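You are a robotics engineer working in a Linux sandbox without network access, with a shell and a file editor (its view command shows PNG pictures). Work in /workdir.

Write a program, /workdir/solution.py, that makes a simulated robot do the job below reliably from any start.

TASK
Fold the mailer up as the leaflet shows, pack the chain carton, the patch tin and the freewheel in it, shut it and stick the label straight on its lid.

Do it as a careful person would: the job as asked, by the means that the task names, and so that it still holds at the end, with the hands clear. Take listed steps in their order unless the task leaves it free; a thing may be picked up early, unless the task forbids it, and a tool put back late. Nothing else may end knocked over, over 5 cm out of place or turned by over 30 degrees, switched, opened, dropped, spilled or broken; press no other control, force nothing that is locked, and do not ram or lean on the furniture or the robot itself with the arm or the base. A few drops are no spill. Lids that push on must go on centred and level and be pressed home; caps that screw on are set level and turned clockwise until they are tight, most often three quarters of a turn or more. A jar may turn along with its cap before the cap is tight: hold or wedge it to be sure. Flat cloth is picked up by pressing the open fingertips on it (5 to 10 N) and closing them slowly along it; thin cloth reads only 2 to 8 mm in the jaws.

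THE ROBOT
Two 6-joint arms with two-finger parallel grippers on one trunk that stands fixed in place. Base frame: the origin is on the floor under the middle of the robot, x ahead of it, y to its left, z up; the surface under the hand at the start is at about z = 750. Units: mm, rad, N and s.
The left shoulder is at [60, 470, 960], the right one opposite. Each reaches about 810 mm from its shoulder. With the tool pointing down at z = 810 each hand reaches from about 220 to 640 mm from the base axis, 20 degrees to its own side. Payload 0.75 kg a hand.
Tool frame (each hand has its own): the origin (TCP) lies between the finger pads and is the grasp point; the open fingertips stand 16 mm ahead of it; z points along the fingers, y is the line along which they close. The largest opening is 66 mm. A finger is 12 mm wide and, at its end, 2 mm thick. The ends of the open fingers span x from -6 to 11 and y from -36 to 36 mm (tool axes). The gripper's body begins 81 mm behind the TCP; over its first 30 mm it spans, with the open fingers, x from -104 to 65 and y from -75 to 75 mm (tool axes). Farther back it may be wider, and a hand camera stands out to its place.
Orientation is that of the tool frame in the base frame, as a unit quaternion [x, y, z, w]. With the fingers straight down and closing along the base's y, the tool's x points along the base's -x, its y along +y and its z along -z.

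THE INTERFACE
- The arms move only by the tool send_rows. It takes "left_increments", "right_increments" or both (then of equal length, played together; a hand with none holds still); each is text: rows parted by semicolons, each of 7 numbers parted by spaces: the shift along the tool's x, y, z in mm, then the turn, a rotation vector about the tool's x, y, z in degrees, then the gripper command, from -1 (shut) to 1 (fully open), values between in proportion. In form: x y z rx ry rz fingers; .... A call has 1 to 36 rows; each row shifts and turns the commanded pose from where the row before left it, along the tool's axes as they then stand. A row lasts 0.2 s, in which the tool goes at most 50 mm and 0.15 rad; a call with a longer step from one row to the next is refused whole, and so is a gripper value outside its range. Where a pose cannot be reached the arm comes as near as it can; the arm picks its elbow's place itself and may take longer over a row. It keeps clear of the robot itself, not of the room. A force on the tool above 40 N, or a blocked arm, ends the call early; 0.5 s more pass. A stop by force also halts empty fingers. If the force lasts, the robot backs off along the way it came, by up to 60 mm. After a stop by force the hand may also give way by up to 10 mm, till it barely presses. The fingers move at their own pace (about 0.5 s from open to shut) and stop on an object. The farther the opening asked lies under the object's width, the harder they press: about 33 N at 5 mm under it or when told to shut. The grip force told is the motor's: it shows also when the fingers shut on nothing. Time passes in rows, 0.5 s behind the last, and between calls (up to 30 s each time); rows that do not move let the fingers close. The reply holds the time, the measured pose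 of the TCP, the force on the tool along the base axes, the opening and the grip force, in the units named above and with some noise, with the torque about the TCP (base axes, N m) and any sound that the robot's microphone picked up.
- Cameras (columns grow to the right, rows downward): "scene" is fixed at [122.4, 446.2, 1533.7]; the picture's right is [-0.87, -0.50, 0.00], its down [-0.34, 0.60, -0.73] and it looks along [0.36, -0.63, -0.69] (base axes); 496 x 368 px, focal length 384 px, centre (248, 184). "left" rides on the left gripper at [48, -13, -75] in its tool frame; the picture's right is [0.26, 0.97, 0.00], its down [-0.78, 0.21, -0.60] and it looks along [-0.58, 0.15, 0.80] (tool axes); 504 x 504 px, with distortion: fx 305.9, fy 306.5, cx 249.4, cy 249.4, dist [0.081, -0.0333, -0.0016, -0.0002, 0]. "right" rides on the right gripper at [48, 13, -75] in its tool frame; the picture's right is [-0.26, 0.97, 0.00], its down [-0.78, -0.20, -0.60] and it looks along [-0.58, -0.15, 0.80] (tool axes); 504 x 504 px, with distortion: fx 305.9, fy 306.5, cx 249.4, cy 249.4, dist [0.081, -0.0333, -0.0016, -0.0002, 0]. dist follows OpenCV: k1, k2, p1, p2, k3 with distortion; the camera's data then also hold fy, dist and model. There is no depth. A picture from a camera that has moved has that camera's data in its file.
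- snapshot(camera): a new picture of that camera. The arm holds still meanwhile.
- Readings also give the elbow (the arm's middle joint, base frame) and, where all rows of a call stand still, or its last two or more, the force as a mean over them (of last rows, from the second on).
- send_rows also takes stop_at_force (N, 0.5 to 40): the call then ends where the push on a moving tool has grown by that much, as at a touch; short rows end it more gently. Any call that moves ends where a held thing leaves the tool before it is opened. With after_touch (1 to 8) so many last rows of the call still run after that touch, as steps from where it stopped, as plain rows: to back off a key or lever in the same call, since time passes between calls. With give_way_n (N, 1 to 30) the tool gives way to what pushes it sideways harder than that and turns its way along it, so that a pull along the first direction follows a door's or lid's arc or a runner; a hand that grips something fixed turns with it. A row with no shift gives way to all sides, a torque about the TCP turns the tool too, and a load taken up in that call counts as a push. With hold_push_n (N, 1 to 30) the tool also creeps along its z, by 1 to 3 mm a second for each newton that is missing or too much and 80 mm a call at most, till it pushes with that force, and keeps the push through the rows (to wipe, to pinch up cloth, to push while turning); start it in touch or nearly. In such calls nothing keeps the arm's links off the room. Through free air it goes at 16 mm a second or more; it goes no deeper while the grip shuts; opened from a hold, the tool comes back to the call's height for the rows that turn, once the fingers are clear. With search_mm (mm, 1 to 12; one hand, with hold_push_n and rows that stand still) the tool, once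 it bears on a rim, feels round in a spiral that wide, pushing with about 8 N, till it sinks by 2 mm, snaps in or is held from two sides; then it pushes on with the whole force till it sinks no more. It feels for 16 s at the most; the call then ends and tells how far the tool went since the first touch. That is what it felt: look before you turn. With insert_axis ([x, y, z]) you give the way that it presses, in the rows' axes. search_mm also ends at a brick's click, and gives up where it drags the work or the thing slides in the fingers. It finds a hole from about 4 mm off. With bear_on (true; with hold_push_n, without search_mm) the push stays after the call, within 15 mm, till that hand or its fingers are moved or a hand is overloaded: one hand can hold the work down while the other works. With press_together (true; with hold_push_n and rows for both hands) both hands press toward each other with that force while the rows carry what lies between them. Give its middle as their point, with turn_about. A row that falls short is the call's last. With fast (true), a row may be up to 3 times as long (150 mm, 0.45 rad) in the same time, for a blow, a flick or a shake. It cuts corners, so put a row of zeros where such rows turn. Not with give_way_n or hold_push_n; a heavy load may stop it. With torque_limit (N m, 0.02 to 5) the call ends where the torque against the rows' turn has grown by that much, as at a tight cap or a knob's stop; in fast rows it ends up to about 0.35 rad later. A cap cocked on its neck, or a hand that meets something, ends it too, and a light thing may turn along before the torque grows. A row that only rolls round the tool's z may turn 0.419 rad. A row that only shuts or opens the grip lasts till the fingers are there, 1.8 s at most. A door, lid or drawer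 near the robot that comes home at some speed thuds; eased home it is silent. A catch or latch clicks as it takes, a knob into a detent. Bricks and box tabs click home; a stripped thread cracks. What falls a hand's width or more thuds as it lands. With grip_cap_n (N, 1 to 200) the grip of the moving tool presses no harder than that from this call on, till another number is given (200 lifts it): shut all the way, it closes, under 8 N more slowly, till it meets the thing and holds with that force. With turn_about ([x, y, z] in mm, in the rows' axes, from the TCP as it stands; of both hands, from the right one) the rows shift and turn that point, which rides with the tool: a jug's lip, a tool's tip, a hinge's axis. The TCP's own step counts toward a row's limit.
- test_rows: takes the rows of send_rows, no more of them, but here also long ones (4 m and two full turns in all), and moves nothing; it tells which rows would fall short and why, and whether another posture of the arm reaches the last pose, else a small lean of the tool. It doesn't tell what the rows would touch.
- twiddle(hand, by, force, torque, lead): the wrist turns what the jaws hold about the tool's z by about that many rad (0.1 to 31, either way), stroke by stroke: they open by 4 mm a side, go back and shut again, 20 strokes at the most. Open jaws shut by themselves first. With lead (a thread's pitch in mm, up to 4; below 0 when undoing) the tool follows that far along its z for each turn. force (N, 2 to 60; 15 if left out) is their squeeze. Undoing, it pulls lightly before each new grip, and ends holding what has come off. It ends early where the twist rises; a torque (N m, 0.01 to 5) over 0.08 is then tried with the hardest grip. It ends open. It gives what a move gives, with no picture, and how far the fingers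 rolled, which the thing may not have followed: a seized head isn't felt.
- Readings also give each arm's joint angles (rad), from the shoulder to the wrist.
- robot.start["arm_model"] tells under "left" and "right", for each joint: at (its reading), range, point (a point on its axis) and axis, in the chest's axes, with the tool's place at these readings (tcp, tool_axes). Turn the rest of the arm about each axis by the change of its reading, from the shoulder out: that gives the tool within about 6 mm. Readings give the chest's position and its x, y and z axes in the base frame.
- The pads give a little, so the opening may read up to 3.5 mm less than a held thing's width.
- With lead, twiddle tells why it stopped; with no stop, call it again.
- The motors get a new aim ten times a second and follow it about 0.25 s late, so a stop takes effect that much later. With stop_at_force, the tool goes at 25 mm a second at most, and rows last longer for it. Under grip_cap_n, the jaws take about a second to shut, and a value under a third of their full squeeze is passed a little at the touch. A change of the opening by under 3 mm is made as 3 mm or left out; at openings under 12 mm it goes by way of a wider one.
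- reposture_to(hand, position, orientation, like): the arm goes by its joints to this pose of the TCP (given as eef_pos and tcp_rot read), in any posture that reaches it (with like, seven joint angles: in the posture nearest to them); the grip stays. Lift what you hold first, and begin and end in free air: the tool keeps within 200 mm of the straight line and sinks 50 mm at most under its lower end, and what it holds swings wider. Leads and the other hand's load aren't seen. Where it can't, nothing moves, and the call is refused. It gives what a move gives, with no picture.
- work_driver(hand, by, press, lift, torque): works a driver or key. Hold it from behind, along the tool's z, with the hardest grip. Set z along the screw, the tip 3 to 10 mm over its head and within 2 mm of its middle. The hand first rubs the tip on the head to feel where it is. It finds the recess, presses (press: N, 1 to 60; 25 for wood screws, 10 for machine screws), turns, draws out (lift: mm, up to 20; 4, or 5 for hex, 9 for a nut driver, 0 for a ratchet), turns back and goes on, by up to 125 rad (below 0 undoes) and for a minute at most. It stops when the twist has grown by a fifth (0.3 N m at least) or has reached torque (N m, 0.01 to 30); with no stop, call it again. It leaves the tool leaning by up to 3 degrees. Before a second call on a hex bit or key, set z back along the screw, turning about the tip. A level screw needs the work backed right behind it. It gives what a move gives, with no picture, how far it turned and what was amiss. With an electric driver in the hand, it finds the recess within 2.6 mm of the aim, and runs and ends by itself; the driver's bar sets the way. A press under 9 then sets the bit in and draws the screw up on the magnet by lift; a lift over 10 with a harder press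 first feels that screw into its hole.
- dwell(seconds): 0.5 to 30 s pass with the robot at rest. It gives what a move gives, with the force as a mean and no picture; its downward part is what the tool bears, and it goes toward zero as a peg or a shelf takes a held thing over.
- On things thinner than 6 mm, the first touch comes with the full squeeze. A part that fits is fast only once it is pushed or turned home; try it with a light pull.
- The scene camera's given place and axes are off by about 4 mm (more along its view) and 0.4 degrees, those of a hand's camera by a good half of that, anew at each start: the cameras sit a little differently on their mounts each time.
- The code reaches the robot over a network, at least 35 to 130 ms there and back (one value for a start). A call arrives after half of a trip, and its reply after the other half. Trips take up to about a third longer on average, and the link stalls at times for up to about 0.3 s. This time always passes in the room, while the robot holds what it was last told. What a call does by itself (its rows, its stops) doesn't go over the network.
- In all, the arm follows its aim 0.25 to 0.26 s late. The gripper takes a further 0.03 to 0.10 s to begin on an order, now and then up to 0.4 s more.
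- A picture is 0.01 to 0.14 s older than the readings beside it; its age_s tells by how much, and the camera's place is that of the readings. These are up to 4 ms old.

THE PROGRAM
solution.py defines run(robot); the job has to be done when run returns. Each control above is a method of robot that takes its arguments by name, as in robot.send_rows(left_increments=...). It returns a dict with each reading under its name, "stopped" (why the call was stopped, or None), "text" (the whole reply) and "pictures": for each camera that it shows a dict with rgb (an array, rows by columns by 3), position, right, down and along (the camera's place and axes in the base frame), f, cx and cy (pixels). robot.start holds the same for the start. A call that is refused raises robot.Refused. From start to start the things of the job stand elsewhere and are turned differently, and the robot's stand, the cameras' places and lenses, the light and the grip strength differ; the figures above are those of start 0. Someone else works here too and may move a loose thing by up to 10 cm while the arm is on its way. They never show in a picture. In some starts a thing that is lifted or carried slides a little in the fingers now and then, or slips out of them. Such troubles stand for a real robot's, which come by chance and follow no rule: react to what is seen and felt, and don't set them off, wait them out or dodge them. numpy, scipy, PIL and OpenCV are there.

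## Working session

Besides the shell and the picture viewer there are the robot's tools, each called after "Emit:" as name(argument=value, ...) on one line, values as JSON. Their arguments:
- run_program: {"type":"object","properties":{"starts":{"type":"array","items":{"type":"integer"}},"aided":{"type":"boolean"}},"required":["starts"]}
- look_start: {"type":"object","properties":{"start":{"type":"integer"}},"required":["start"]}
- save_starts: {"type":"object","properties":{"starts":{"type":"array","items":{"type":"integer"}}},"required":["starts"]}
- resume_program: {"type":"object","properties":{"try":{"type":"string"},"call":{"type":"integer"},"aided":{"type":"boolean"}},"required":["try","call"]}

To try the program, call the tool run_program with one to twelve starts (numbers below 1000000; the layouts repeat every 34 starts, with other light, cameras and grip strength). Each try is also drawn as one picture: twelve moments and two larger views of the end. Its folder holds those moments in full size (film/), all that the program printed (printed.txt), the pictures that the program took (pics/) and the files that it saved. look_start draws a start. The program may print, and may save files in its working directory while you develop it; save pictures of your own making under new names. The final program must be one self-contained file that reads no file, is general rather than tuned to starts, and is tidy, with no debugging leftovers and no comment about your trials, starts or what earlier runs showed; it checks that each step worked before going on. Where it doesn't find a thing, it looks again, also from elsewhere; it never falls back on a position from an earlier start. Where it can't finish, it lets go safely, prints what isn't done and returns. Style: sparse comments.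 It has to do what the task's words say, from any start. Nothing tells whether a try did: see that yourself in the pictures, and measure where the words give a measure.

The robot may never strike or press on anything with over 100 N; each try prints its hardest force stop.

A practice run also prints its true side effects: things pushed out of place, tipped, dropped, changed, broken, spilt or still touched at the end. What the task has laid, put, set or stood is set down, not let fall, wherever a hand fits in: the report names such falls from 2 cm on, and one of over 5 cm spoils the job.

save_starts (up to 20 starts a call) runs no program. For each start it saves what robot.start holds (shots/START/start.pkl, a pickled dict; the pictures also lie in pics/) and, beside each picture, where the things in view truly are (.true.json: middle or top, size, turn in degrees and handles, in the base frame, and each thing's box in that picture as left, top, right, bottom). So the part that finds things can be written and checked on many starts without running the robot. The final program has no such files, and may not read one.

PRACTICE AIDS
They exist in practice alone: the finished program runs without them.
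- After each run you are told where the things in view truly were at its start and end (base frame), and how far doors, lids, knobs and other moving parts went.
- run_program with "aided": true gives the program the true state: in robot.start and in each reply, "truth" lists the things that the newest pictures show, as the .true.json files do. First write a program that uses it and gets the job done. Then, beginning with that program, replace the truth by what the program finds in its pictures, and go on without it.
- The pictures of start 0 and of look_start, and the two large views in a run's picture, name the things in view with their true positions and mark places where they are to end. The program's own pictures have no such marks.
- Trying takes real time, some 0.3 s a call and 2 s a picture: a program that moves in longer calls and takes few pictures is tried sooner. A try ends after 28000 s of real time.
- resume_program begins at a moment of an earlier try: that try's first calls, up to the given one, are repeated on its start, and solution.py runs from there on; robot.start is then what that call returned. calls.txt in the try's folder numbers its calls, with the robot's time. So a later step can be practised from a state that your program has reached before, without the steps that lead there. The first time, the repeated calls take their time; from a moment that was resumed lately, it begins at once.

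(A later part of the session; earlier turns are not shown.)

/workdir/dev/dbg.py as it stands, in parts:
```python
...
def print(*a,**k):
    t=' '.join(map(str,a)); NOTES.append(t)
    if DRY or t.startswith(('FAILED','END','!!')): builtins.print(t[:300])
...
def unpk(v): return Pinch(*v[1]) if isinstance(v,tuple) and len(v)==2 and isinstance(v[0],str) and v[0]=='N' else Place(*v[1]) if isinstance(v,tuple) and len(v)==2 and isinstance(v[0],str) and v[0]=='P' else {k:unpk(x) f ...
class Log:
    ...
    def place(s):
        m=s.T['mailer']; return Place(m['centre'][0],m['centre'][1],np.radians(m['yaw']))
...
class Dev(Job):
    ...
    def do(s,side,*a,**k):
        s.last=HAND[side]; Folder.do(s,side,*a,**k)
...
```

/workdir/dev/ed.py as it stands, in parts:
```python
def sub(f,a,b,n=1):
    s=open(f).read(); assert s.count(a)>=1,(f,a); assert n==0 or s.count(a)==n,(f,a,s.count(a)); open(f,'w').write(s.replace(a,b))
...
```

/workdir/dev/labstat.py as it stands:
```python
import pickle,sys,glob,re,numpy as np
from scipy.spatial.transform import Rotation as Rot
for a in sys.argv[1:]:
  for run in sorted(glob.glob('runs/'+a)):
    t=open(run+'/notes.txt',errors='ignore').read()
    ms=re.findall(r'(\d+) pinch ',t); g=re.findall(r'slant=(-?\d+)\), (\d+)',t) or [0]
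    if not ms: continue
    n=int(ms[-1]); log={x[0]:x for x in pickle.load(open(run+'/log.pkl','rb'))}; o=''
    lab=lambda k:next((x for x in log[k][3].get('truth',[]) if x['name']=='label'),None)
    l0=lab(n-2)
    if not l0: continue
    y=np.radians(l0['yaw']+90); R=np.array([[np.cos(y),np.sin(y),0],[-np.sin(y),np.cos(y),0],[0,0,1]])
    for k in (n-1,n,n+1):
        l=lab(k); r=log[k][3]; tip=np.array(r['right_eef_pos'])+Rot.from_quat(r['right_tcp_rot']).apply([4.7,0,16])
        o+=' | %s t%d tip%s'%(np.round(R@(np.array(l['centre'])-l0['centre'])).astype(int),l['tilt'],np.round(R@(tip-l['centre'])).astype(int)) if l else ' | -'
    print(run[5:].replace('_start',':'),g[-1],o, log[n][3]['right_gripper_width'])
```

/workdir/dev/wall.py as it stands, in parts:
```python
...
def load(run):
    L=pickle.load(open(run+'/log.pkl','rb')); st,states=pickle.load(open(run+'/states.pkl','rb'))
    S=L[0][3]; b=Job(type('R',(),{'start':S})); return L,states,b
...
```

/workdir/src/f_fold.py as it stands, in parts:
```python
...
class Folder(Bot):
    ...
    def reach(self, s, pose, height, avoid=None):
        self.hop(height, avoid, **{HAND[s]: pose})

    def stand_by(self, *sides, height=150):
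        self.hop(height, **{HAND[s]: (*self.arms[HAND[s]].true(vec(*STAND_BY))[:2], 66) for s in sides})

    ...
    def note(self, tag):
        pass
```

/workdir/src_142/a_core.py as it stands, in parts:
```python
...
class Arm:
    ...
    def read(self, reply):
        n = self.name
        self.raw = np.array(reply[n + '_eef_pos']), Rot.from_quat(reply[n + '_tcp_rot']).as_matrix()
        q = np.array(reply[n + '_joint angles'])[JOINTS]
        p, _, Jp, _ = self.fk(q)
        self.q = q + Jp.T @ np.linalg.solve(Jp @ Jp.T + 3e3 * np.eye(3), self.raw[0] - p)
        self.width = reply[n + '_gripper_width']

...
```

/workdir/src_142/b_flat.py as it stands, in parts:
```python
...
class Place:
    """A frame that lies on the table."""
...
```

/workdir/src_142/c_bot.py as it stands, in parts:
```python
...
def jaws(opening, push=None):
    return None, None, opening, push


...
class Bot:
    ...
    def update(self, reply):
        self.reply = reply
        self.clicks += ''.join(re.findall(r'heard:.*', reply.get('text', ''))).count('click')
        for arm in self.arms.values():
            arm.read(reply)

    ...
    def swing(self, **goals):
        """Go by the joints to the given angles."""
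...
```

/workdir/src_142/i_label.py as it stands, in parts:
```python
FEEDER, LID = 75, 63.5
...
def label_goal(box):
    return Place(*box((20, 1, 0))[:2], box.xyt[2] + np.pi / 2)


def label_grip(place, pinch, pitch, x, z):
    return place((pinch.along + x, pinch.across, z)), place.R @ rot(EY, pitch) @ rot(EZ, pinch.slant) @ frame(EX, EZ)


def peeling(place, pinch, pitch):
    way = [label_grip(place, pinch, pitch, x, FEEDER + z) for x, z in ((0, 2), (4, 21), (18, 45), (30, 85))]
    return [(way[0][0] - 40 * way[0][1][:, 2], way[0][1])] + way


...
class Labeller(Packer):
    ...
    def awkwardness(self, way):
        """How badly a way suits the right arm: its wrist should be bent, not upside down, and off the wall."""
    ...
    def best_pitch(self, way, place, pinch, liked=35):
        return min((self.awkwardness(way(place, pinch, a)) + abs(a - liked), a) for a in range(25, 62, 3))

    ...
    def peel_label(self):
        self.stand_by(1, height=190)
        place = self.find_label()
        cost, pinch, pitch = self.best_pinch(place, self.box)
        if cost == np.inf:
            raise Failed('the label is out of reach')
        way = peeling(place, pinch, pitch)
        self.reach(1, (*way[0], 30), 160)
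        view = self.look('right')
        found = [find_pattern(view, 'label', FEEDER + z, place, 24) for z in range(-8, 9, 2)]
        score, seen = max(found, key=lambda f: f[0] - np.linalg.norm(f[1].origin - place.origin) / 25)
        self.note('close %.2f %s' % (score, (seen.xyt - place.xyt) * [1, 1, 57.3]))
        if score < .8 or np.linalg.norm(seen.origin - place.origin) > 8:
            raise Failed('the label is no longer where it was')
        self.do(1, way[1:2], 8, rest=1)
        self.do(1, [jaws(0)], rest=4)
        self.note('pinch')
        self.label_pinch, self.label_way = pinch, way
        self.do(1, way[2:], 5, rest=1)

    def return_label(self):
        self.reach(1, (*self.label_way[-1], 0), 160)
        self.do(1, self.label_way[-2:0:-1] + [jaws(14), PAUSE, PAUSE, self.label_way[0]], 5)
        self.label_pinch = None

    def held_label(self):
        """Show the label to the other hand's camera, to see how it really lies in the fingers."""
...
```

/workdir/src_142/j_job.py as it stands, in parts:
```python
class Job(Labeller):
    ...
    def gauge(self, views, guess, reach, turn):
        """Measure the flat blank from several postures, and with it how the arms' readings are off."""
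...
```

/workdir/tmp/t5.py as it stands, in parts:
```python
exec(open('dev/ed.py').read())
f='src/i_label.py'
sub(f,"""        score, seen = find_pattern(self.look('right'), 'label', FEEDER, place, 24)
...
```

```bash
cd /workdir && python - <<'EOF'
exec(open('dev/ed.py').read())
sub('src/i_label.py','''    way = [label_grip(place, pinch, pitch, x, FEEDER + z) for x, z in ((0, 2), (4, 21), (18, 45), (30, 85))]
''','''    """Steep fingers rise as they shut, or they would shove the label along instead of lifting its end."""
    steep = np.interp(pitch, (40, 61), (0, 1))
    steps = (5 * steep, 2 - 4 * steep), (2 * steep, 2 + 5 * steep), (4, 21), (18, 45), (30, 85)
    way = [label_grip(place, pinch, pitch, x, FEEDER + z) for x, z in steps]
''')
sub('src/i_label.py','''        self.reach(1, (*way[0], 30), 160)
''','''        self.reach(1, (*way[0], np.interp(pitch, (40, 61), (30, 38))), 160)
''')
sub('src/i_label.py','''        self.do(1, [jaws(0)], rest=4)
        self.note('pinch')
        self.label_pinch, self.label_way = pinch, way
        self.do(1, way[2:], 5, rest=1)
''','''        self.do(1, [(*way[2], 0)], 1.3, rest=4)
        self.note('pinch')
        self.label_pinch, self.label_way = pinch, way
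        self.do(1, way[3:], 5, rest=1)
''')
sub('src/i_label.py','self.label_way[-2:0:-1]','self.label_way[-2:1:-1]')
EOF
cat > dev/e66.py <<'EOF'
QUIET=()
@guarded
def run(b,robot,V):
    b.swing(left=[PARK], right=[PARK])
    b.gauge(dict(reversed(FIRST_VIEWS.items())), Place(340, -150, -np.pi / 2), 160, 50)
    b.box=Place(386,-24,-np.pi/2)
    b.peel_label()
    b.stand_by(-1)
    print('!!',b.held_label())
EOF
python dev/mk.py dev/e66.py
```

```text
(no output)
```

Emit:
run_program(starts=[215,216,217,260,180,319,113,115], aided=true)

```text
start 215: the program ran to its end; ended at 93 s after 32 calls; force stops 0; side effects: spares label is still touched; picture: runs/161_start215/film.png
truly, at the start (base frame, mm): mailer middle [331.0, -121.0, 751.0], turned -123.0 degrees; chain carton middle [504.0, 131.0, 759.0], turned 36.0 degrees; mailer inside top [334.0, -123.0, 753.0], turned -123.0 degrees; patch tin middle [378.0, 319.0, 758.0], turned -6.0 degrees; freewheel middle [378.0, 174.0, 758.0], turned -16.0 degrees; label middle [430.0, -452.0, 825.0], turned -61.0 degrees; mailer back wall middle [405.0, -169.0, 751.0], turned to -0.0 degrees (shut 90.0, open 0.0); mailer right back ear middle [341.0, -265.0, 751.0], turned to 0.0 degrees (shut 90.0, open 0.0); mailer lid middle [477.0, -216.0, 751.0], turned to -0.0 degrees (shut 90.0, open 0.0); mailer right lid wing middle [420.0, -305.0, 751.0], turned to 0.0 degrees (shut 90.0, open 0.0); mailer left front ear middle [321.0, 22.0, 751.0], turned to -0.0 degrees (shut 90.0, open 0.0); mailer left inner wall middle [436.0, 42.0, 751.0], turned to 0.0 degrees (shut 90.0, open 0.0); mailer right outer wall middle [263.0, -226.0, 751.0], turned to -0.0 degrees (shut 90.0, open 0.0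); mailer left wall top middle [418.0, 13.0, 751.0], turned to 0.0 degrees (shut 90.0, open 0.0); mailer left outer wall middle [399.0, -16.0, 751.0], turned to -0.0 degrees (shut 90.0, open 0.0); mailer right wall top middle [244.0, -255.0, 751.0], turned to 0.0 degrees (shut 90.0, open 0.0)
truly, at the end (base frame, mm): mailer middle [331.0, -121.0, 751.0], turned -123.0 degrees; chain carton middle [504.0, 131.0, 759.0], turned 36.0 degrees; mailer inside top [334.0, -123.0, 753.0], turned -123.0 degrees; patch tin middle [378.0, 319.0, 758.0], turned -6.0 degrees; freewheel middle [378.0, 174.0, 758.0], turned -16.0 degrees; label middle [379.0, -49.0, 879.0], turned -91.0 degrees; mailer left outer wall middle [399.0, -16.0, 751.0], turned to -0.0 degrees (shut 90.0, open 0.0); mailer left front ear middle [321.0, 22.0, 751.0], turned to -0.0 degrees (shut 90.0, open 0.0); mailer front wall middle [257.0, -73.0, 751.0], turned to 0.0 degrees (shut 90.0, open 0.0); mailer left wall top middle [418.0, 13.0, 751.0], turned to 0.0 degrees (shut 90.0, open 0.0); mailer left back ear middle [466.0, -72.0, 751.0], turned to 0.0 degrees (shut 90.0, open 0.0); mailer back wall middle [405.0, -169.0, 751.0], turned to -0.0 degrees (shut 90.0, open 0.0); mailer left inner wall middle [436.0, 42.0, 751.0], turned to 0.0 degrees (shut 90.0, open 0.0); mailer right front ear middle [196.0, -170.0, 751.0], turned to -0.0 degrees (shut 90.0, open 0.0); mailer right outer wall middle [263.0, -226.0, 751.0], turned to -0.0 degrees (shut 90.0, open 0.0); mailer left lid wing middle [535.0, -128.0, 751.0], turned to 0.0 degrees (shut 90.0, open 0.0)
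truly, parts that move: mailer back wall turns from 90 (shut) to 0 (open) degrees: -0 at the start, -0 to -0 on the way, -0 at the end; mailer right back ear turns from 90 (shut) to 0 (open) degrees: 0 at the start, 0 to 0 on the way, 0 at the end; mailer lid turns from 90 (shut) to 0 (open) degrees: -0 at the start, -0 to -0 on the way, -0 at the end; mailer right lid wing turns from 90 (shut) to 0 (open) degrees: 0 at the start, 0 to 0 on the way, 0 at the end; mailer left front ear turns from 90 (shut) to 0 (open) degrees: -0 at the start, -0 to -0 on the way, -0 at the end; mailer left inner wall turns from 90 (shut) to 0 (open) degrees: 0 at the start, 0 to 0 on the way, 0 at the end; mailer right outer wall turns from 90 (shut) to 0 (open) degrees: -0 at the start, -0 to -0 on the way, -0 at the end; mailer left wall top turns from 90 (shut) to 0 (open) degrees: 0 at the start, 0 to 0 on the way, 0 at the end
!! Pinch(along=np.float64(-29.30000000000001), across=np.float64(-1.3999999999999972), slant=np.float64(-4.1082692296849343e-17))
END 32 92.8 [331 -121 751 y-123 t0]

start 216: the program ran to its end; ended at 89 s after 32 calls; force stops 0; side effects: spares label is still touched; picture: runs/161_start216/film.png
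truly, at the start (base frame, mm): mailer middle [306.0, -210.0, 751.0], turned -58.0 degrees; chain carton middle [537.0, 195.0, 759.0], turned -149.0 degrees; mailer inside top [310.0, -207.0, 753.0], turned -58.0 degrees; patch tin middle [308.0, 220.0, 758.0], turned -173.0 degrees; freewheel middle [250.0, 81.0, 758.0], turned -179.0 degrees; label middle [311.0, -612.0, 825.0], turned -70.0 degrees; mailer left lid wing middle [399.0, -28.0, 751.0], turned to 0.0 degrees (shut 90.0, open 0.0); mailer left back ear middle [319.0, -66.0, 751.0], turned to 0.0 degrees (shut 90.0, open 0.0); mailer left wall top middle [222.0, -74.0, 751.0], turned to 0.0 degrees (shut 90.0, open 0.0); mailer left outer wall middle [240.0, -103.0, 751.0], turned to -0.0 degrees (shut 90.0, open 0.0); mailer left inner wall middle [204.0, -45.0, 751.0], turned to 0.0 degrees (shut 90.0, open 0.0); mailer lid middle [455.0, -118.0, 751.0], turned to -0.0 degrees (shut 90.0, open 0.0); mailer back wall middle [381.0, -163.0, 751.0], turned to -0.0 degrees (shut 90.0, open 0.0); mailer tuck flap middle [525.0, -74.0, 751.0], turned to -0.0 degrees (shut 90.0, open 0.0); mailer right outer wall middle [372.0, -316.0, 751.0], turned to -0.0 degrees (shut 90.0, open 0.0); mailer right wall top middle [390.0, -345.0, 751.0], turned to 0.0 degrees (shut 90.0, open 0.0)
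truly, at the end (base frame, mm): mailer middle [306.0, -210.0, 751.0], turned -58.0 degrees; chain carton middle [537.0, 195.0, 759.0], turned -149.0 degrees; mailer inside top [310.0, -207.0, 753.0], turned -58.0 degrees; patch tin middle [308.0, 220.0, 758.0], turned -173.0 degrees; freewheel middle [250.0, 81.0, 758.0], turned -179.0 degrees; label middle [377.0, -49.0, 868.0], turned -89.0 degrees; mailer left back ear middle [319.0, -66.0, 751.0], turned to 0.0 degrees (shut 90.0, open 0.0); mailer left lid wing middle [399.0, -28.0, 751.0], turned to 0.0 degrees (shut 90.0, open 0.0); mailer left outer wall middle [240.0, -103.0, 751.0], turned to -0.0 degrees (shut 90.0, open 0.0); mailer left wall top middle [222.0, -74.0, 751.0], turned to 0.0 degrees (shut 90.0, open 0.0); mailer back wall middle [381.0, -163.0, 751.0], turned to -0.0 degrees (shut 90.0, open 0.0); mailer lid middle [455.0, -118.0, 751.0], turned to -0.0 degrees (shut 90.0, open 0.0); mailer left inner wall middle [204.0, -45.0, 751.0], turned to 0.0 degrees (shut 90.0, open 0.0); mailer tuck flap middle [525.0, -74.0, 751.0], turned to -0.0 degrees (shut 90.0, open 0.0); mailer left front ear middle [172.0, -157.0, 751.0], turned to -0.0 degrees (shut 90.0, open 0.0); mailer right lid wing middle [510.0, -207.0, 751.0], turned to 0.0 degrees (shut 90.0, open 0.0)
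truly, parts that move: mailer left lid wing turns from 90 (shut) to 0 (open) degrees: 0 at the start, 0 to 0 on the way, 0 at the end; mailer left back ear turns from 90 (shut) to 0 (open) degrees: 0 at the start, 0 to 0 on the way, 0 at the end; mailer left wall top turns from 90 (shut) to 0 (open) degrees: 0 at the start, 0 to 0 on the way, 0 at the end; mailer left outer wall turns from 90 (shut) to 0 (open) degrees: -0 at the start, -0 to -0 on the way, -0 at the end; mailer left inner wall turns from 90 (shut) to 0 (open) degrees: 0 at the start, 0 to 0 on the way, 0 at the end; mailer lid turns from 90 (shut) to 0 (open) degrees: -0 at the start, -0 to -0 on the way, -0 at the end; mailer back wall turns from 90 (shut) to 0 (open) degrees: -0 at the start, -0 to -0 on the way, -0 at the end; mailer tuck flap turns from 90 (shut) to 0 (open) degrees: -0 at the start, -0 to -0 on the way, -0 at the end
!! Pinch(along=np.float64(-30.00000000000003), across=np.float64(-2.2999999999999994), slant=np.float64(-20.000000000000007))
END 32 89.3 [306 -210 751 y-58 t0]

start 217: the program ran to its end; ended at 91 s after 33 calls; force stops 0; side effects: spares label is still touched; picture: runs/161_start217/film.png
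truly, at the start (base frame, mm): mailer middle [328.0, -123.0, 751.0], turned -129.0 degrees; chain carton middle [601.0, 176.0, 759.0], turned 9.0 degrees; mailer inside top [331.0, -125.0, 753.0], turned -129.0 degrees; patch tin middle [479.0, 222.0, 758.0], turned -48.0 degrees; freewheel middle [565.0, 57.0, 758.0], turned 53.0 degrees; label middle [590.0, -471.0, 825.0], turned -57.0 degrees; mailer back wall middle [396.0, -178.0, 751.0], turned to -0.0 degrees (shut 90.0, open 0.0); mailer right back ear middle [323.0, -266.0, 751.0], turned to 0.0 degrees (shut 90.0, open 0.0); mailer lid middle [463.0, -233.0, 751.0], turned to -0.0 degrees (shut 90.0, open 0.0); mailer left front ear middle [333.0, 21.0, 751.0], turned to -0.0 degrees (shut 90.0, open 0.0); mailer right outer wall middle [249.0, -220.0, 751.0], turned to -0.0 degrees (shut 90.0, open 0.0); mailer right lid wing middle [397.0, -315.0, 751.0], turned to 0.0 degrees (shut 90.0, open 0.0); mailer right wall top middle [227.0, -247.0, 751.0], turned to 0.0 degrees (shut 90.0, open 0.0); mailer left back ear middle [468.0, -88.0, 751.0], turned to 0.0 degrees (shut 90.0, open 0.0); mailer left inner wall middle [451.0, 28.0, 751.0], turned to 0.0 degrees (shut 90.0, open 0.0); mailer front wall middle [260.0, -67.0, 751.0], turned to 0.0 degrees (shut 90.0, open 0.0)
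truly, at the end (base frame, mm): mailer middle [328.0, -123.0, 751.0], turned -129.0 degrees; chain carton middle [601.0, 176.0, 759.0], turned 9.0 degrees; mailer inside top [331.0, -125.0, 753.0], turned -129.0 degrees; freewheel middle [565.0, 57.0, 758.0], turned 53.0 degrees; label middle [376.0, -51.0, 874.0], turned -90.0 degrees; mailer left front ear middle [333.0, 21.0, 751.0], turned to -0.0 degrees (shut 90.0, open 0.0); mailer left outer wall middle [407.0, -26.0, 751.0], turned to -0.0 degrees (shut 90.0, open 0.0); mailer front wall middle [260.0, -67.0, 751.0], turned to 0.0 degrees (shut 90.0, open 0.0); mailer left wall top middle [429.0, 1.0, 751.0], turned to 0.0 degrees (shut 90.0, open 0.0); mailer left back ear middle [468.0, -88.0, 751.0], turned to 0.0 degrees (shut 90.0, open 0.0); mailer left inner wall middle [451.0, 28.0, 751.0], turned to 0.0 degrees (shut 90.0, open 0.0); mailer back wall middle [396.0, -178.0, 751.0], turned to -0.0 degrees (shut 90.0, open 0.0); mailer right front ear middle [188.0, -157.0, 751.0], turned to -0.0 degrees (shut 90.0, open 0.0); mailer right outer wall middle [249.0, -220.0, 751.0], turned to -0.0 degrees (shut 90.0, open 0.0); mailer right back ear middle [323.0, -266.0, 751.0], turned to 0.0 degrees (shut 90.0, open 0.0); mailer left lid wing middle [530.0, -151.0, 751.0], turned to 0.0 degrees (shut 90.0, open 0.0)
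truly, parts that move: mailer back wall turns from 90 (shut) to 0 (open) degrees: -0 at the start, -0 to -0 on the way, -0 at the end; mailer right back ear turns from 90 (shut) to 0 (open) degrees: 0 at the start, 0 to 0 on the way, 0 at the end; mailer lid turns from 90 (shut) to 0 (open) degrees: -0 at the start, -0 to -0 on the way, -0 at the end; mailer left front ear turns from 90 (shut) to 0 (open) degrees: -0 at the start, -0 to -0 on the way, -0 at the end; mailer right outer wall turns from 90 (shut) to 0 (open) degrees: -0 at the start, -0 to -0 on the way, -0 at the end; mailer right lid wing turns from 90 (shut) to 0 (open) degrees: 0 at the start, 0 to 0 on the way, 0 at the end; mailer right wall top turns from 90 (shut) to 0 (open) degrees: 0 at the start, 0 to 0 on the way, 0 at the end; mailer left back ear turns from 90 (shut) to 0 (open) degrees: 0 at the start, 0 to 0 on the way, 0 at the end
!! Pinch(along=np.float64(-27.85561016005759), across=np.float64(2.786571838459907), slant=np.float64(-10.997556291740691))
END 33 91.1 [328 -123 751 y-129 t0]

start 260: the program ran to its end; ended at 91 s after 32 calls; force stops 0; side effects: spares label is still touched; picture: runs/161_start260/film.png
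truly, at the start (base frame, mm): mailer middle [318.0, -109.0, 751.0], turned -92.0 degrees; chain carton middle [571.0, 212.0, 759.0], turned -81.0 degrees; mailer inside top [322.0, -109.0, 753.0], turned -92.0 degrees; patch tin middle [469.0, 78.0, 758.0], turned 85.0 degrees; freewheel middle [420.0, 176.0, 758.0], turned 64.0 degrees; label middle [428.0, -481.0, 825.0], turned -72.0 degrees; mailer right back ear middle [401.0, -227.0, 751.0], turned to 0.0 degrees (shut 90.0, open 0.0); mailer back wall middle [406.0, -112.0, 751.0], turned to -0.0 degrees (shut 90.0, open 0.0); mailer right outer wall middle [314.0, -234.0, 751.0], turned to -0.0 degrees (shut 90.0, open 0.0); mailer right wall top middle [313.0, -269.0, 751.0], turned to 0.0 degrees (shut 90.0, open 0.0); mailer right lid wing middle [489.0, -220.0, 751.0], turned to 0.0 degrees (shut 90.0, open 0.0); mailer right inner wall middle [312.0, -303.0, 751.0], turned to 0.0 degrees (shut 90.0, open 0.0); mailer lid middle [492.0, -115.0, 751.0], turned to -0.0 degrees (shut 90.0, open 0.0); mailer right front ear middle [227.0, -221.0, 751.0], turned to -0.0 degrees (shut 90.0, open 0.0); mailer front wall middle [230.0, -106.0, 751.0], turned to 0.0 degrees (shut 90.0, open 0.0); mailer left inner wall middle [324.0, 85.0, 751.0], turned to 0.0 degrees (shut 90.0, open 0.0)
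truly, at the end (base frame, mm): mailer middle [318.0, -109.0, 751.0], turned -92.0 degrees; chain carton middle [571.0, 212.0, 759.0], turned -81.0 degrees; mailer inside top [322.0, -109.0, 753.0], turned -92.0 degrees; patch tin middle [469.0, 78.0, 758.0], turned 85.0 degrees; freewheel middle [420.0, 176.0, 758.0], turned 64.0 degrees; label middle [374.0, -48.0, 875.0], turned -90.0 degrees; mailer left outer wall middle [322.0, 16.0, 751.0], turned to -0.0 degrees (shut 90.0, open 0.0); mailer left back ear middle [408.0, 3.0, 751.0], turned to 0.0 degrees (shut 90.0, open 0.0); mailer back wall middle [406.0, -112.0, 751.0], turned to -0.0 degrees (shut 90.0, open 0.0); mailer left wall top middle [323.0, 50.0, 751.0], turned to 0.0 degrees (shut 90.0, open 0.0); mailer left front ear middle [235.0, 8.0, 751.0], turned to -0.0 degrees (shut 90.0, open 0.0); mailer front wall middle [230.0, -106.0, 751.0], turned to 0.0 degrees (shut 90.0, open 0.0); mailer left inner wall middle [324.0, 85.0, 751.0], turned to 0.0 degrees (shut 90.0, open 0.0); mailer left lid wing middle [496.0, -10.0, 751.0], turned to 0.0 degrees (shut 90.0, open 0.0); mailer lid middle [492.0, -115.0, 751.0], turned to -0.0 degrees (shut 90.0, open 0.0); mailer right outer wall middle [314.0, -234.0, 751.0], turned to -0.0 degrees (shut 90.0, open 0.0)
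truly, parts that move: mailer right back ear turns from 90 (shut) to 0 (open) degrees: 0 at the start, 0 to 0 on the way, 0 at the end; mailer back wall turns from 90 (shut) to 0 (open) degrees: -0 at the start, -0 to -0 on the way, -0 at the end; mailer right outer wall turns from 90 (shut) to 0 (open) degrees: -0 at the start, -0 to -0 on the way, -0 at the end; mailer right wall top turns from 90 (shut) to 0 (open) degrees: 0 at the start, 0 to 0 on the way, 0 at the end; mailer right lid wing turns from 90 (shut) to 0 (open) degrees: 0 at the start, 0 to 0 on the way, 0 at the end; mailer right inner wall turns from 90 (shut) to 0 (open) degrees: 0 at the start, 0 to 0 on the way, 0 at the end; mailer lid turns from 90 (shut) to 0 (open) degrees: -0 at the start, -0 to -0 on the way, -0 at the end; mailer right front ear turns from 90 (shut) to 0 (open) degrees: -0 at the start, -0 to -0 on the way, -0 at the end
!! Pinch(along=np.float64(-31.54282994763008), across=np.float64(-3.551039128887334), slant=np.float64(-9.002428730150427))
END 32 90.9 [318 -109 751 y-92 t0]

start 180: the program ran to its end; ended at 93 s after 34 calls; force stops 0; side effects: none; picture: runs/161_start180/film.png
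truly, at the start (base frame, mm): mailer middle [394.0, -172.0, 751.0], turned -108.0 degrees; chain carton middle [502.0, 275.0, 759.0], turned 35.0 degrees; mailer inside top [398.0, -173.0, 753.0], turned -108.0 degrees; patch tin middle [572.0, 73.0, 758.0], turned -176.0 degrees; freewheel middle [360.0, 173.0, 758.0], turned -152.0 degrees; label middle [541.0, -463.0, 825.0], turned -59.0 degrees; mailer left front ear middle [347.0, -36.0, 751.0], turned to -0.0 degrees (shut 90.0, open 0.0); mailer left inner wall middle [453.0, 13.0, 751.0], turned to 0.0 degrees (shut 90.0, open 0.0); mailer left wall top middle [443.0, -20.0, 751.0], turned to 0.0 degrees (shut 90.0, open 0.0); mailer left outer wall middle [432.0, -53.0, 751.0], turned to -0.0 degrees (shut 90.0, open 0.0); mailer right outer wall middle [356.0, -291.0, 751.0], turned to -0.0 degrees (shut 90.0, open 0.0); mailer right wall top middle [345.0, -324.0, 751.0], turned to 0.0 degrees (shut 90.0, open 0.0); mailer right back ear middle [441.0, -308.0, 751.0], turned to 0.0 degrees (shut 90.0, open 0.0); mailer right inner wall middle [334.0, -357.0, 751.0], turned to 0.0 degrees (shut 90.0, open 0.0); mailer right front ear middle [276.0, -255.0, 751.0], turned to -0.0 degrees (shut 90.0, open 0.0); mailer back wall middle [478.0, -199.0, 751.0], turned to -0.0 degrees (shut 90.0, open 0.0)
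truly, at the end (base frame, mm): mailer middle [394.0, -172.0, 751.0], turned -108.0 degrees; chain carton middle [502.0, 275.0, 759.0], turned 35.0 degrees; mailer inside top [398.0, -173.0, 753.0], turned -108.0 degrees; patch tin middle [572.0, 73.0, 758.0], turned -176.0 degrees; freewheel middle [360.0, 173.0, 758.0], turned -152.0 degrees; label middle [553.0, -456.0, 825.0], turned -60.0 degrees; mailer left front ear middle [347.0, -36.0, 751.0], turned to -0.0 degrees (shut 90.0, open 0.0); mailer left outer wall middle [432.0, -53.0, 751.0], turned to -0.0 degrees (shut 90.0, open 0.0); mailer front wall middle [310.0, -145.0, 751.0], turned to 0.0 degrees (shut 90.0, open 0.0); mailer left wall top middle [443.0, -20.0, 751.0], turned to 0.0 degrees (shut 90.0, open 0.0); mailer left inner wall middle [453.0, 13.0, 751.0], turned to 0.0 degrees (shut 90.0, open 0.0); mailer left back ear middle [512.0, -89.0, 751.0], turned to 0.0 degrees (shut 90.0, open 0.0); mailer back wall middle [478.0, -199.0, 751.0], turned to -0.0 degrees (shut 90.0, open 0.0); mailer right front ear middle [276.0, -255.0, 751.0], turned to -0.0 degrees (shut 90.0, open 0.0); mailer right outer wall middle [356.0, -291.0, 751.0], turned to -0.0 degrees (shut 90.0, open 0.0); mailer left lid wing middle [593.0, -126.0, 751.0], turned to 0.0 degrees (shut 90.0, open 0.0)
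truly, parts that move: mailer left front ear turns from 90 (shut) to 0 (open) degrees: -0 at the start, -0 to -0 on the way, -0 at the end; mailer left inner wall turns from 90 (shut) to 0 (open) degrees: 0 at the start, 0 to 0 on the way, 0 at the end; mailer left wall top turns from 90 (shut) to 0 (open) degrees: 0 at the start, 0 to 0 on the way, 0 at the end; mailer left outer wall turns from 90 (shut) to 0 (open) degrees: -0 at the start, -0 to -0 on the way, -0 at the end; mailer right outer wall turns from 90 (shut) to 0 (open) degrees: -0 at the start, -0 to -0 on the way, -0 at the end; mailer right wall top turns from 90 (shut) to 0 (open) degrees: 0 at the start, 0 to 0 on the way, 0 at the end; mailer right back ear turns from 90 (shut) to 0 (open) degrees: 0 at the start, 0 to 0 on the way, 0 at the end; mailer right inner wall turns from 90 (shut) to 0 (open) degrees: 0 at the start, 0 to 0 on the way, 0 at the end
FAILED 34 the label is not in the fingers ['held_label']
END 34 93.2 [394 -172 751 y-108 t0]

start 319: the program ran to its end; ended at 91 s after 32 calls; force stops 0; side effects: spares label is still touched; picture: runs/161_start319/film.png
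truly, at the start (base frame, mm): mailer middle [328.0, -123.0, 751.0], turned -129.0 degrees; chain carton middle [601.0, 176.0, 759.0], turned 9.0 degrees; mailer inside top [331.0, -125.0, 753.0], turned -129.0 degrees; patch tin middle [479.0, 222.0, 758.0], turned -48.0 degrees; freewheel middle [565.0, 57.0, 758.0], turned 53.0 degrees; label middle [590.0, -471.0, 825.0], turned -57.0 degrees; mailer right back ear middle [323.0, -266.0, 751.0], turned to 0.0 degrees (shut 90.0, open 0.0); mailer back wall middle [396.0, -178.0, 751.0], turned to -0.0 degrees (shut 90.0, open 0.0); mailer right outer wall middle [249.0, -220.0, 751.0], turned to -0.0 degrees (shut 90.0, open 0.0); mailer right lid wing middle [397.0, -315.0, 751.0], turned to 0.0 degrees (shut 90.0, open 0.0); mailer left front ear middle [333.0, 21.0, 751.0], turned to -0.0 degrees (shut 90.0, open 0.0); mailer right wall top middle [227.0, -247.0, 751.0], turned to 0.0 degrees (shut 90.0, open 0.0); mailer lid middle [463.0, -233.0, 751.0], turned to -0.0 degrees (shut 90.0, open 0.0); mailer right inner wall middle [206.0, -273.0, 751.0], turned to 0.0 degrees (shut 90.0, open 0.0); mailer front wall middle [260.0, -67.0, 751.0], turned to 0.0 degrees (shut 90.0, open 0.0); mailer left outer wall middle [407.0, -26.0, 751.0], turned to -0.0 degrees (shut 90.0, open 0.0)
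truly, at the end (base frame, mm): mailer middle [328.0, -123.0, 751.0], turned -129.0 degrees; chain carton middle [601.0, 176.0, 759.0], turned 9.0 degrees; mailer inside top [331.0, -125.0, 753.0], turned -129.0 degrees; patch tin middle [479.0, 222.0, 758.0], turned -48.0 degrees; freewheel middle [565.0, 57.0, 758.0], turned 53.0 degrees; label middle [376.0, -49.0, 875.0], turned -90.0 degrees; mailer left front ear middle [333.0, 21.0, 751.0], turned to -0.0 degrees (shut 90.0, open 0.0); mailer left outer wall middle [407.0, -26.0, 751.0], turned to -0.0 degrees (shut 90.0, open 0.0); mailer front wall middle [260.0, -67.0, 751.0], turned to 0.0 degrees (shut 90.0, open 0.0); mailer left wall top middle [429.0, 1.0, 751.0], turned to 0.0 degrees (shut 90.0, open 0.0); mailer left inner wall middle [451.0, 28.0, 751.0], turned to 0.0 degrees (shut 90.0, open 0.0); mailer left back ear middle [468.0, -88.0, 751.0], turned to 0.0 degrees (shut 90.0, open 0.0); mailer back wall middle [396.0, -178.0, 751.0], turned to -0.0 degrees (shut 90.0, open 0.0); mailer right outer wall middle [249.0, -220.0, 751.0], turned to -0.0 degrees (shut 90.0, open 0.0); mailer right back ear middle [323.0, -266.0, 751.0], turned to 0.0 degrees (shut 90.0, open 0.0); mailer left lid wing middle [530.0, -151.0, 751.0], turned to 0.0 degrees (shut 90.0, open 0.0)
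truly, parts that move: mailer right back ear turns from 90 (shut) to 0 (open) degrees: 0 at the start, 0 to 0 on the way, 0 at the end; mailer back wall turns from 90 (shut) to 0 (open) degrees: -0 at the start, -0 to -0 on the way, -0 at the end; mailer right outer wall turns from 90 (shut) to 0 (open) degrees: -0 at the start, -0 to -0 on the way, -0 at the end; mailer right lid wing turns from 90 (shut) to 0 (open) degrees: 0 at the start, 0 to 0 on the way, 0 at the end; mailer left front ear turns from 90 (shut) to 0 (open) degrees: -0 at the start, -0 to -0 on the way, -0 at the end; mailer right wall top turns from 90 (shut) to 0 (open) degrees: 0 at the start, 0 to 0 on the way, 0 at the end; mailer lid turns from 90 (shut) to 0 (open) degrees: -0 at the start, -0 to -0 on the way, -0 at the end; mailer right inner wall turns from 90 (shut) to 0 (open) degrees: 0 at the start, 0 to 0 on the way, 0 at the end
!! Pinch(along=np.float64(-30.655183706495432), across=np.float64(2.8354385764843104), slant=np.float64(-10.997556291740695))
END 32 91.2 [328 -123 751 y-129 t0]

start 113: the program ran to its end; ended at 92 s after 32 calls; force stops 0; side effects: spares label is still touched; picture: runs/161_start113/film.png
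truly, at the start (base frame, mm): mailer middle [331.0, -121.0, 751.0], turned -123.0 degrees; chain carton middle [504.0, 131.0, 759.0], turned 36.0 degrees; mailer inside top [334.0, -123.0, 753.0], turned -123.0 degrees; patch tin middle [378.0, 319.0, 758.0], turned -6.0 degrees; freewheel middle [378.0, 174.0, 758.0], turned -16.0 degrees; label middle [430.0, -452.0, 825.0], turned -61.0 degrees; mailer back wall middle [405.0, -169.0, 751.0], turned to -0.0 degrees (shut 90.0, open 0.0); mailer left front ear middle [321.0, 22.0, 751.0], turned to -0.0 degrees (shut 90.0, open 0.0); mailer right back ear middle [341.0, -265.0, 751.0], turned to 0.0 degrees (shut 90.0, open 0.0); mailer lid middle [477.0, -216.0, 751.0], turned to -0.0 degrees (shut 90.0, open 0.0); mailer left inner wall middle [436.0, 42.0, 751.0], turned to 0.0 degrees (shut 90.0, open 0.0); mailer right outer wall middle [263.0, -226.0, 751.0], turned to -0.0 degrees (shut 90.0, open 0.0); mailer left wall top middle [418.0, 13.0, 751.0], turned to 0.0 degrees (shut 90.0, open 0.0); mailer left back ear middle [466.0, -72.0, 751.0], turned to 0.0 degrees (shut 90.0, open 0.0); mailer right lid wing middle [420.0, -305.0, 751.0], turned to 0.0 degrees (shut 90.0, open 0.0); mailer left outer wall middle [399.0, -16.0, 751.0], turned to -0.0 degrees (shut 90.0, open 0.0)
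truly, at the end (base frame, mm): mailer middle [331.0, -121.0, 751.0], turned -123.0 degrees; chain carton middle [504.0, 131.0, 759.0], turned 36.0 degrees; patch tin middle [378.0, 319.0, 758.0], turned -6.0 degrees; freewheel middle [378.0, 174.0, 758.0], turned -16.0 degrees; label middle [376.0, -48.0, 880.0], turned -91.0 degrees; mailer left outer wall middle [399.0, -16.0, 751.0], turned to -0.0 degrees (shut 90.0, open 0.0); mailer left front ear middle [321.0, 22.0, 751.0], turned to -0.0 degrees (shut 90.0, open 0.0); mailer front wall middle [257.0, -73.0, 751.0], turned to 0.0 degrees (shut 90.0, open 0.0); mailer left wall top middle [418.0, 13.0, 751.0], turned to 0.0 degrees (shut 90.0, open 0.0); mailer left back ear middle [466.0, -72.0, 751.0], turned to 0.0 degrees (shut 90.0, open 0.0); mailer back wall middle [405.0, -169.0, 751.0], turned to -0.0 degrees (shut 90.0, open 0.0); mailer left inner wall middle [436.0, 42.0, 751.0], turned to 0.0 degrees (shut 90.0, open 0.0); mailer right outer wall middle [263.0, -226.0, 751.0], turned to -0.0 degrees (shut 90.0, open 0.0); mailer left lid wing middle [535.0, -128.0, 751.0], turned to 0.0 degrees (shut 90.0, open 0.0); mailer lid middle [477.0, -216.0, 751.0], turned to -0.0 degrees (shut 90.0, open 0.0); mailer right back ear middle [341.0, -265.0, 751.0], turned to 0.0 degrees (shut 90.0, open 0.0)
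truly, parts that move: mailer back wall turns from 90 (shut) to 0 (open) degrees: -0 at the start, -0 to -0 on the way, -0 at the end; mailer left front ear turns from 90 (shut) to 0 (open) degrees: -0 at the start, -0 to -0 on the way, -0 at the end; mailer right back ear turns from 90 (shut) to 0 (open) degrees: 0 at the start, 0 to 0 on the way, 0 at the end; mailer lid turns from 90 (shut) to 0 (open) degrees: -0 at the start, -0 to -0 on the way, -0 at the end; mailer left inner wall turns from 90 (shut) to 0 (open) degrees: 0 at the start, 0 to 0 on the way, 0 at the end; mailer right outer wall turns from 90 (shut) to 0 (open) degrees: -0 at the start, -0 to -0 on the way, -0 at the end; mailer left wall top turns from 90 (shut) to 0 (open) degrees: 0 at the start, 0 to 0 on the way, 0 at the end; mailer left back ear turns from 90 (shut) to 0 (open) degrees: 0 at the start, 0 to 0 on the way, 0 at the end
!! Pinch(along=np.float64(-25.479706681581384), across=np.float64(-3.8915995966413095), slant=np.float64(1.9805283434192327))
END 32 91.7 [331 -121 751 y-123 t0]

start 115: the program ran to its end; ended at 92 s after 32 calls; force stops 0; side effects: spares label is still touched; picture: runs/161_start115/film.png
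truly, at the start (base frame, mm): mailer middle [328.0, -123.0, 751.0], turned -129.0 degrees; chain carton middle [601.0, 176.0, 759.0], turned 9.0 degrees; mailer inside top [331.0, -125.0, 753.0], turned -129.0 degrees; patch tin middle [479.0, 222.0, 758.0], turned -48.0 degrees; freewheel middle [565.0, 57.0, 758.0], turned 53.0 degrees; label middle [590.0, -471.0, 825.0], turned -57.0 degrees; mailer right lid wing middle [397.0, -315.0, 751.0], turned to 0.0 degrees (shut 90.0, open 0.0); mailer lid middle [463.0, -233.0, 751.0], turned to -0.0 degrees (shut 90.0, open 0.0); mailer right back ear middle [323.0, -266.0, 751.0], turned to 0.0 degrees (shut 90.0, open 0.0); mailer left front ear middle [333.0, 21.0, 751.0], turned to -0.0 degrees (shut 90.0, open 0.0); mailer tuck flap middle [528.0, -285.0, 751.0], turned to -0.0 degrees (shut 90.0, open 0.0); mailer back wall middle [396.0, -178.0, 751.0], turned to -0.0 degrees (shut 90.0, open 0.0); mailer left wall top middle [429.0, 1.0, 751.0], turned to 0.0 degrees (shut 90.0, open 0.0); mailer left inner wall middle [451.0, 28.0, 751.0], turned to 0.0 degrees (shut 90.0, open 0.0); mailer left outer wall middle [407.0, -26.0, 751.0], turned to -0.0 degrees (shut 90.0, open 0.0); mailer left lid wing middle [530.0, -151.0, 751.0], turned to 0.0 degrees (shut 90.0, open 0.0)
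truly, at the end (base frame, mm): mailer middle [328.0, -123.0, 751.0], turned -129.0 degrees; chain carton middle [601.0, 176.0, 759.0], turned 9.0 degrees; mailer inside top [331.0, -125.0, 753.0], turned -129.0 degrees; patch tin middle [479.0, 222.0, 758.0], turned -48.0 degrees; freewheel middle [565.0, 57.0, 758.0], turned 53.0 degrees; label middle [373.0, -51.0, 878.0], turned -90.0 degrees; mailer left front ear middle [333.0, 21.0, 751.0], turned to -0.0 degrees (shut 90.0, open 0.0); mailer left outer wall middle [407.0, -26.0, 751.0], turned to -0.0 degrees (shut 90.0, open 0.0); mailer front wall middle [260.0, -67.0, 751.0], turned to 0.0 degrees (shut 90.0, open 0.0); mailer left wall top middle [429.0, 1.0, 751.0], turned to 0.0 degrees (shut 90.0, open 0.0); mailer left back ear middle [468.0, -88.0, 751.0], turned to 0.0 degrees (shut 90.0, open 0.0); mailer left inner wall middle [451.0, 28.0, 751.0], turned to 0.0 degrees (shut 90.0, open 0.0); mailer back wall middle [396.0, -178.0, 751.0], turned to -0.0 degrees (shut 90.0, open 0.0); mailer right outer wall middle [249.0, -220.0, 751.0], turned to -0.0 degrees (shut 90.0, open 0.0); mailer right back ear middle [323.0, -266.0, 751.0], turned to 0.0 degrees (shut 90.0, open 0.0); mailer left lid wing middle [530.0, -151.0, 751.0], turned to 0.0 degrees (shut 90.0, open 0.0)
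truly, parts that move: mailer right lid wing turns from 90 (shut) to 0 (open) degrees: 0 at the start, 0 to 0 on the way, 0 at the end; mailer lid turns from 90 (shut) to 0 (open) degrees: -0 at the start, -0 to -0 on the way, -0 at the end; mailer right back ear turns from 90 (shut) to 0 (open) degrees: 0 at the start, 0 to 0 on the way, 0 at the end; mailer left front ear turns from 90 (shut) to 0 (open) degrees: -0 at the start, -0 to -0 on the way, -0 at the end; mailer tuck flap turns from 90 (shut) to 0 (open) degrees: -0 at the start, -0 to -0 on the way, -0 at the end; mailer back wall turns from 90 (shut) to 0 (open) degrees: -0 at the start, -0 to -0 on the way, -0 at the end; mailer left wall top turns from 90 (shut) to 0 (open) degrees: 0 at the start, 0 to 0 on the way, 0 at the end; mailer left inner wall turns from 90 (shut) to 0 (open) degrees: 0 at the start, 0 to 0 on the way, 0 at the end
!! Pinch(along=np.float64(-26.99937825051004), across=np.float64(-0.27124543477537905), slant=np.float64(-9.002428730150424))
END 32 92.1 [328 -123 751 y-129 t0]
```

```bash
cd /workdir && python dev/labstat.py '161_*' | cut -c1-200
```

```text
161:113 ('0', '61')  | [0 0 0] t0 tip[-24  -2  -2] | [-1  0 12] t15 tip[-25  -3  -3] | [ 9  2 62] t64 tip[-10  -3  22] 0.0
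161:115 ('-10', '61')  | [0 0 0] t0 tip[-22   5  -4] | [-7  0 21] t47 tip[-17   6 -12] | [11 -1 58] t64 tip[-11   4  23] 1.3
161:180 ('-10', '61')  | [0 0 0] t0 tip[-27  -2   1] | [14  0  0] t0 tip[-45  -1   8] | [14  0  0] t0 tip[-17   0  87] 0.0
161:215 ('0', '61')  | [0 0 0] t0 tip[-26  -1  -2] | [-4  0 20] t46 tip[-20  -1  -8] | [10  0 59] t64 tip[-12  -1  25] 0.4
161:216 ('-20', '52')  | [0 0 0] t0 tip[-25  -9   4] | [-7 -2 22] t51 tip[-16  -9  -8] | [16  1 60] t56 tip[-11  -4  25] 0.0
161:217 ('-10', '61')  | [0 0 0] t0 tip[-23   6  -4] | [ 1  0 11] t0 tip[-27   6  -3] | [ 4 -1 22] t29 tip[-24   6   7] 2.8
161:260 ('-10', '61')  | [0 0 0] t0 tip[-21  10  -7] | [ 7 -2 10] t3 tip[-28   8  -4] | [14  0 58] t64 tip[-13   3  24] 4.0
161:319 ('-10', '61')  | [0 0 0] t0 tip[-24   7  -6] | [-6  0 22] t51 tip[-17   6  -9] | [13 -2 52] t64 tip[-13   5  26] 0.0
```

```bash
cd /workdir && cat > tmp/cost.py <<'EOF'
import glob,pickle,sys
src=''.join(open(f).read() for f in sorted(glob.glob('/workdir/src/*.py')))+open('/workdir/dev/dbg.py').read(); exec(src)
class R: pass
for run in ('161_start180','161_start215','161_start216','161_start319','161_start260'):
    st,states=pickle.load(open('runs/'+run+'/states.pkl','rb')); S=states[max(states)]
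    for p in st['pictures'].values(): p['rgb']=np.full((504,504,3),40,np.uint8)
    r=R(); r.start=st; b=Job(r)
    for h,a in b.arms.items(): vars(a).update({k:v for k,v in S['arms'][h].items() if k!='eye'})
    vars(b).update(unpk(S['mem'])); place=b.label_home
    print(run,place.xyt*[1,1,57.3],'wall',b.wall)
    for sl in range(-50,51,10):
        pin=Pinch(slant=sl); c=[b.awkwardness(peeling(place,pin,a)) for a in (25,31,37,43,49,55,61)]
        lay=[min(b.best_pitch(laying,label_goal(Place(386,-24,np.radians(t-90))),pin)[0],999) for t in (0,8,16)]
        if min(c)<np.inf: print('  s%3d'%sl,' '.join('%4d'%min(x,9999) for x in c),'| lay',' '.join('%3d'%x for x in lay))
EOF
python tmp/cost.py
```

```text
(no output)
```

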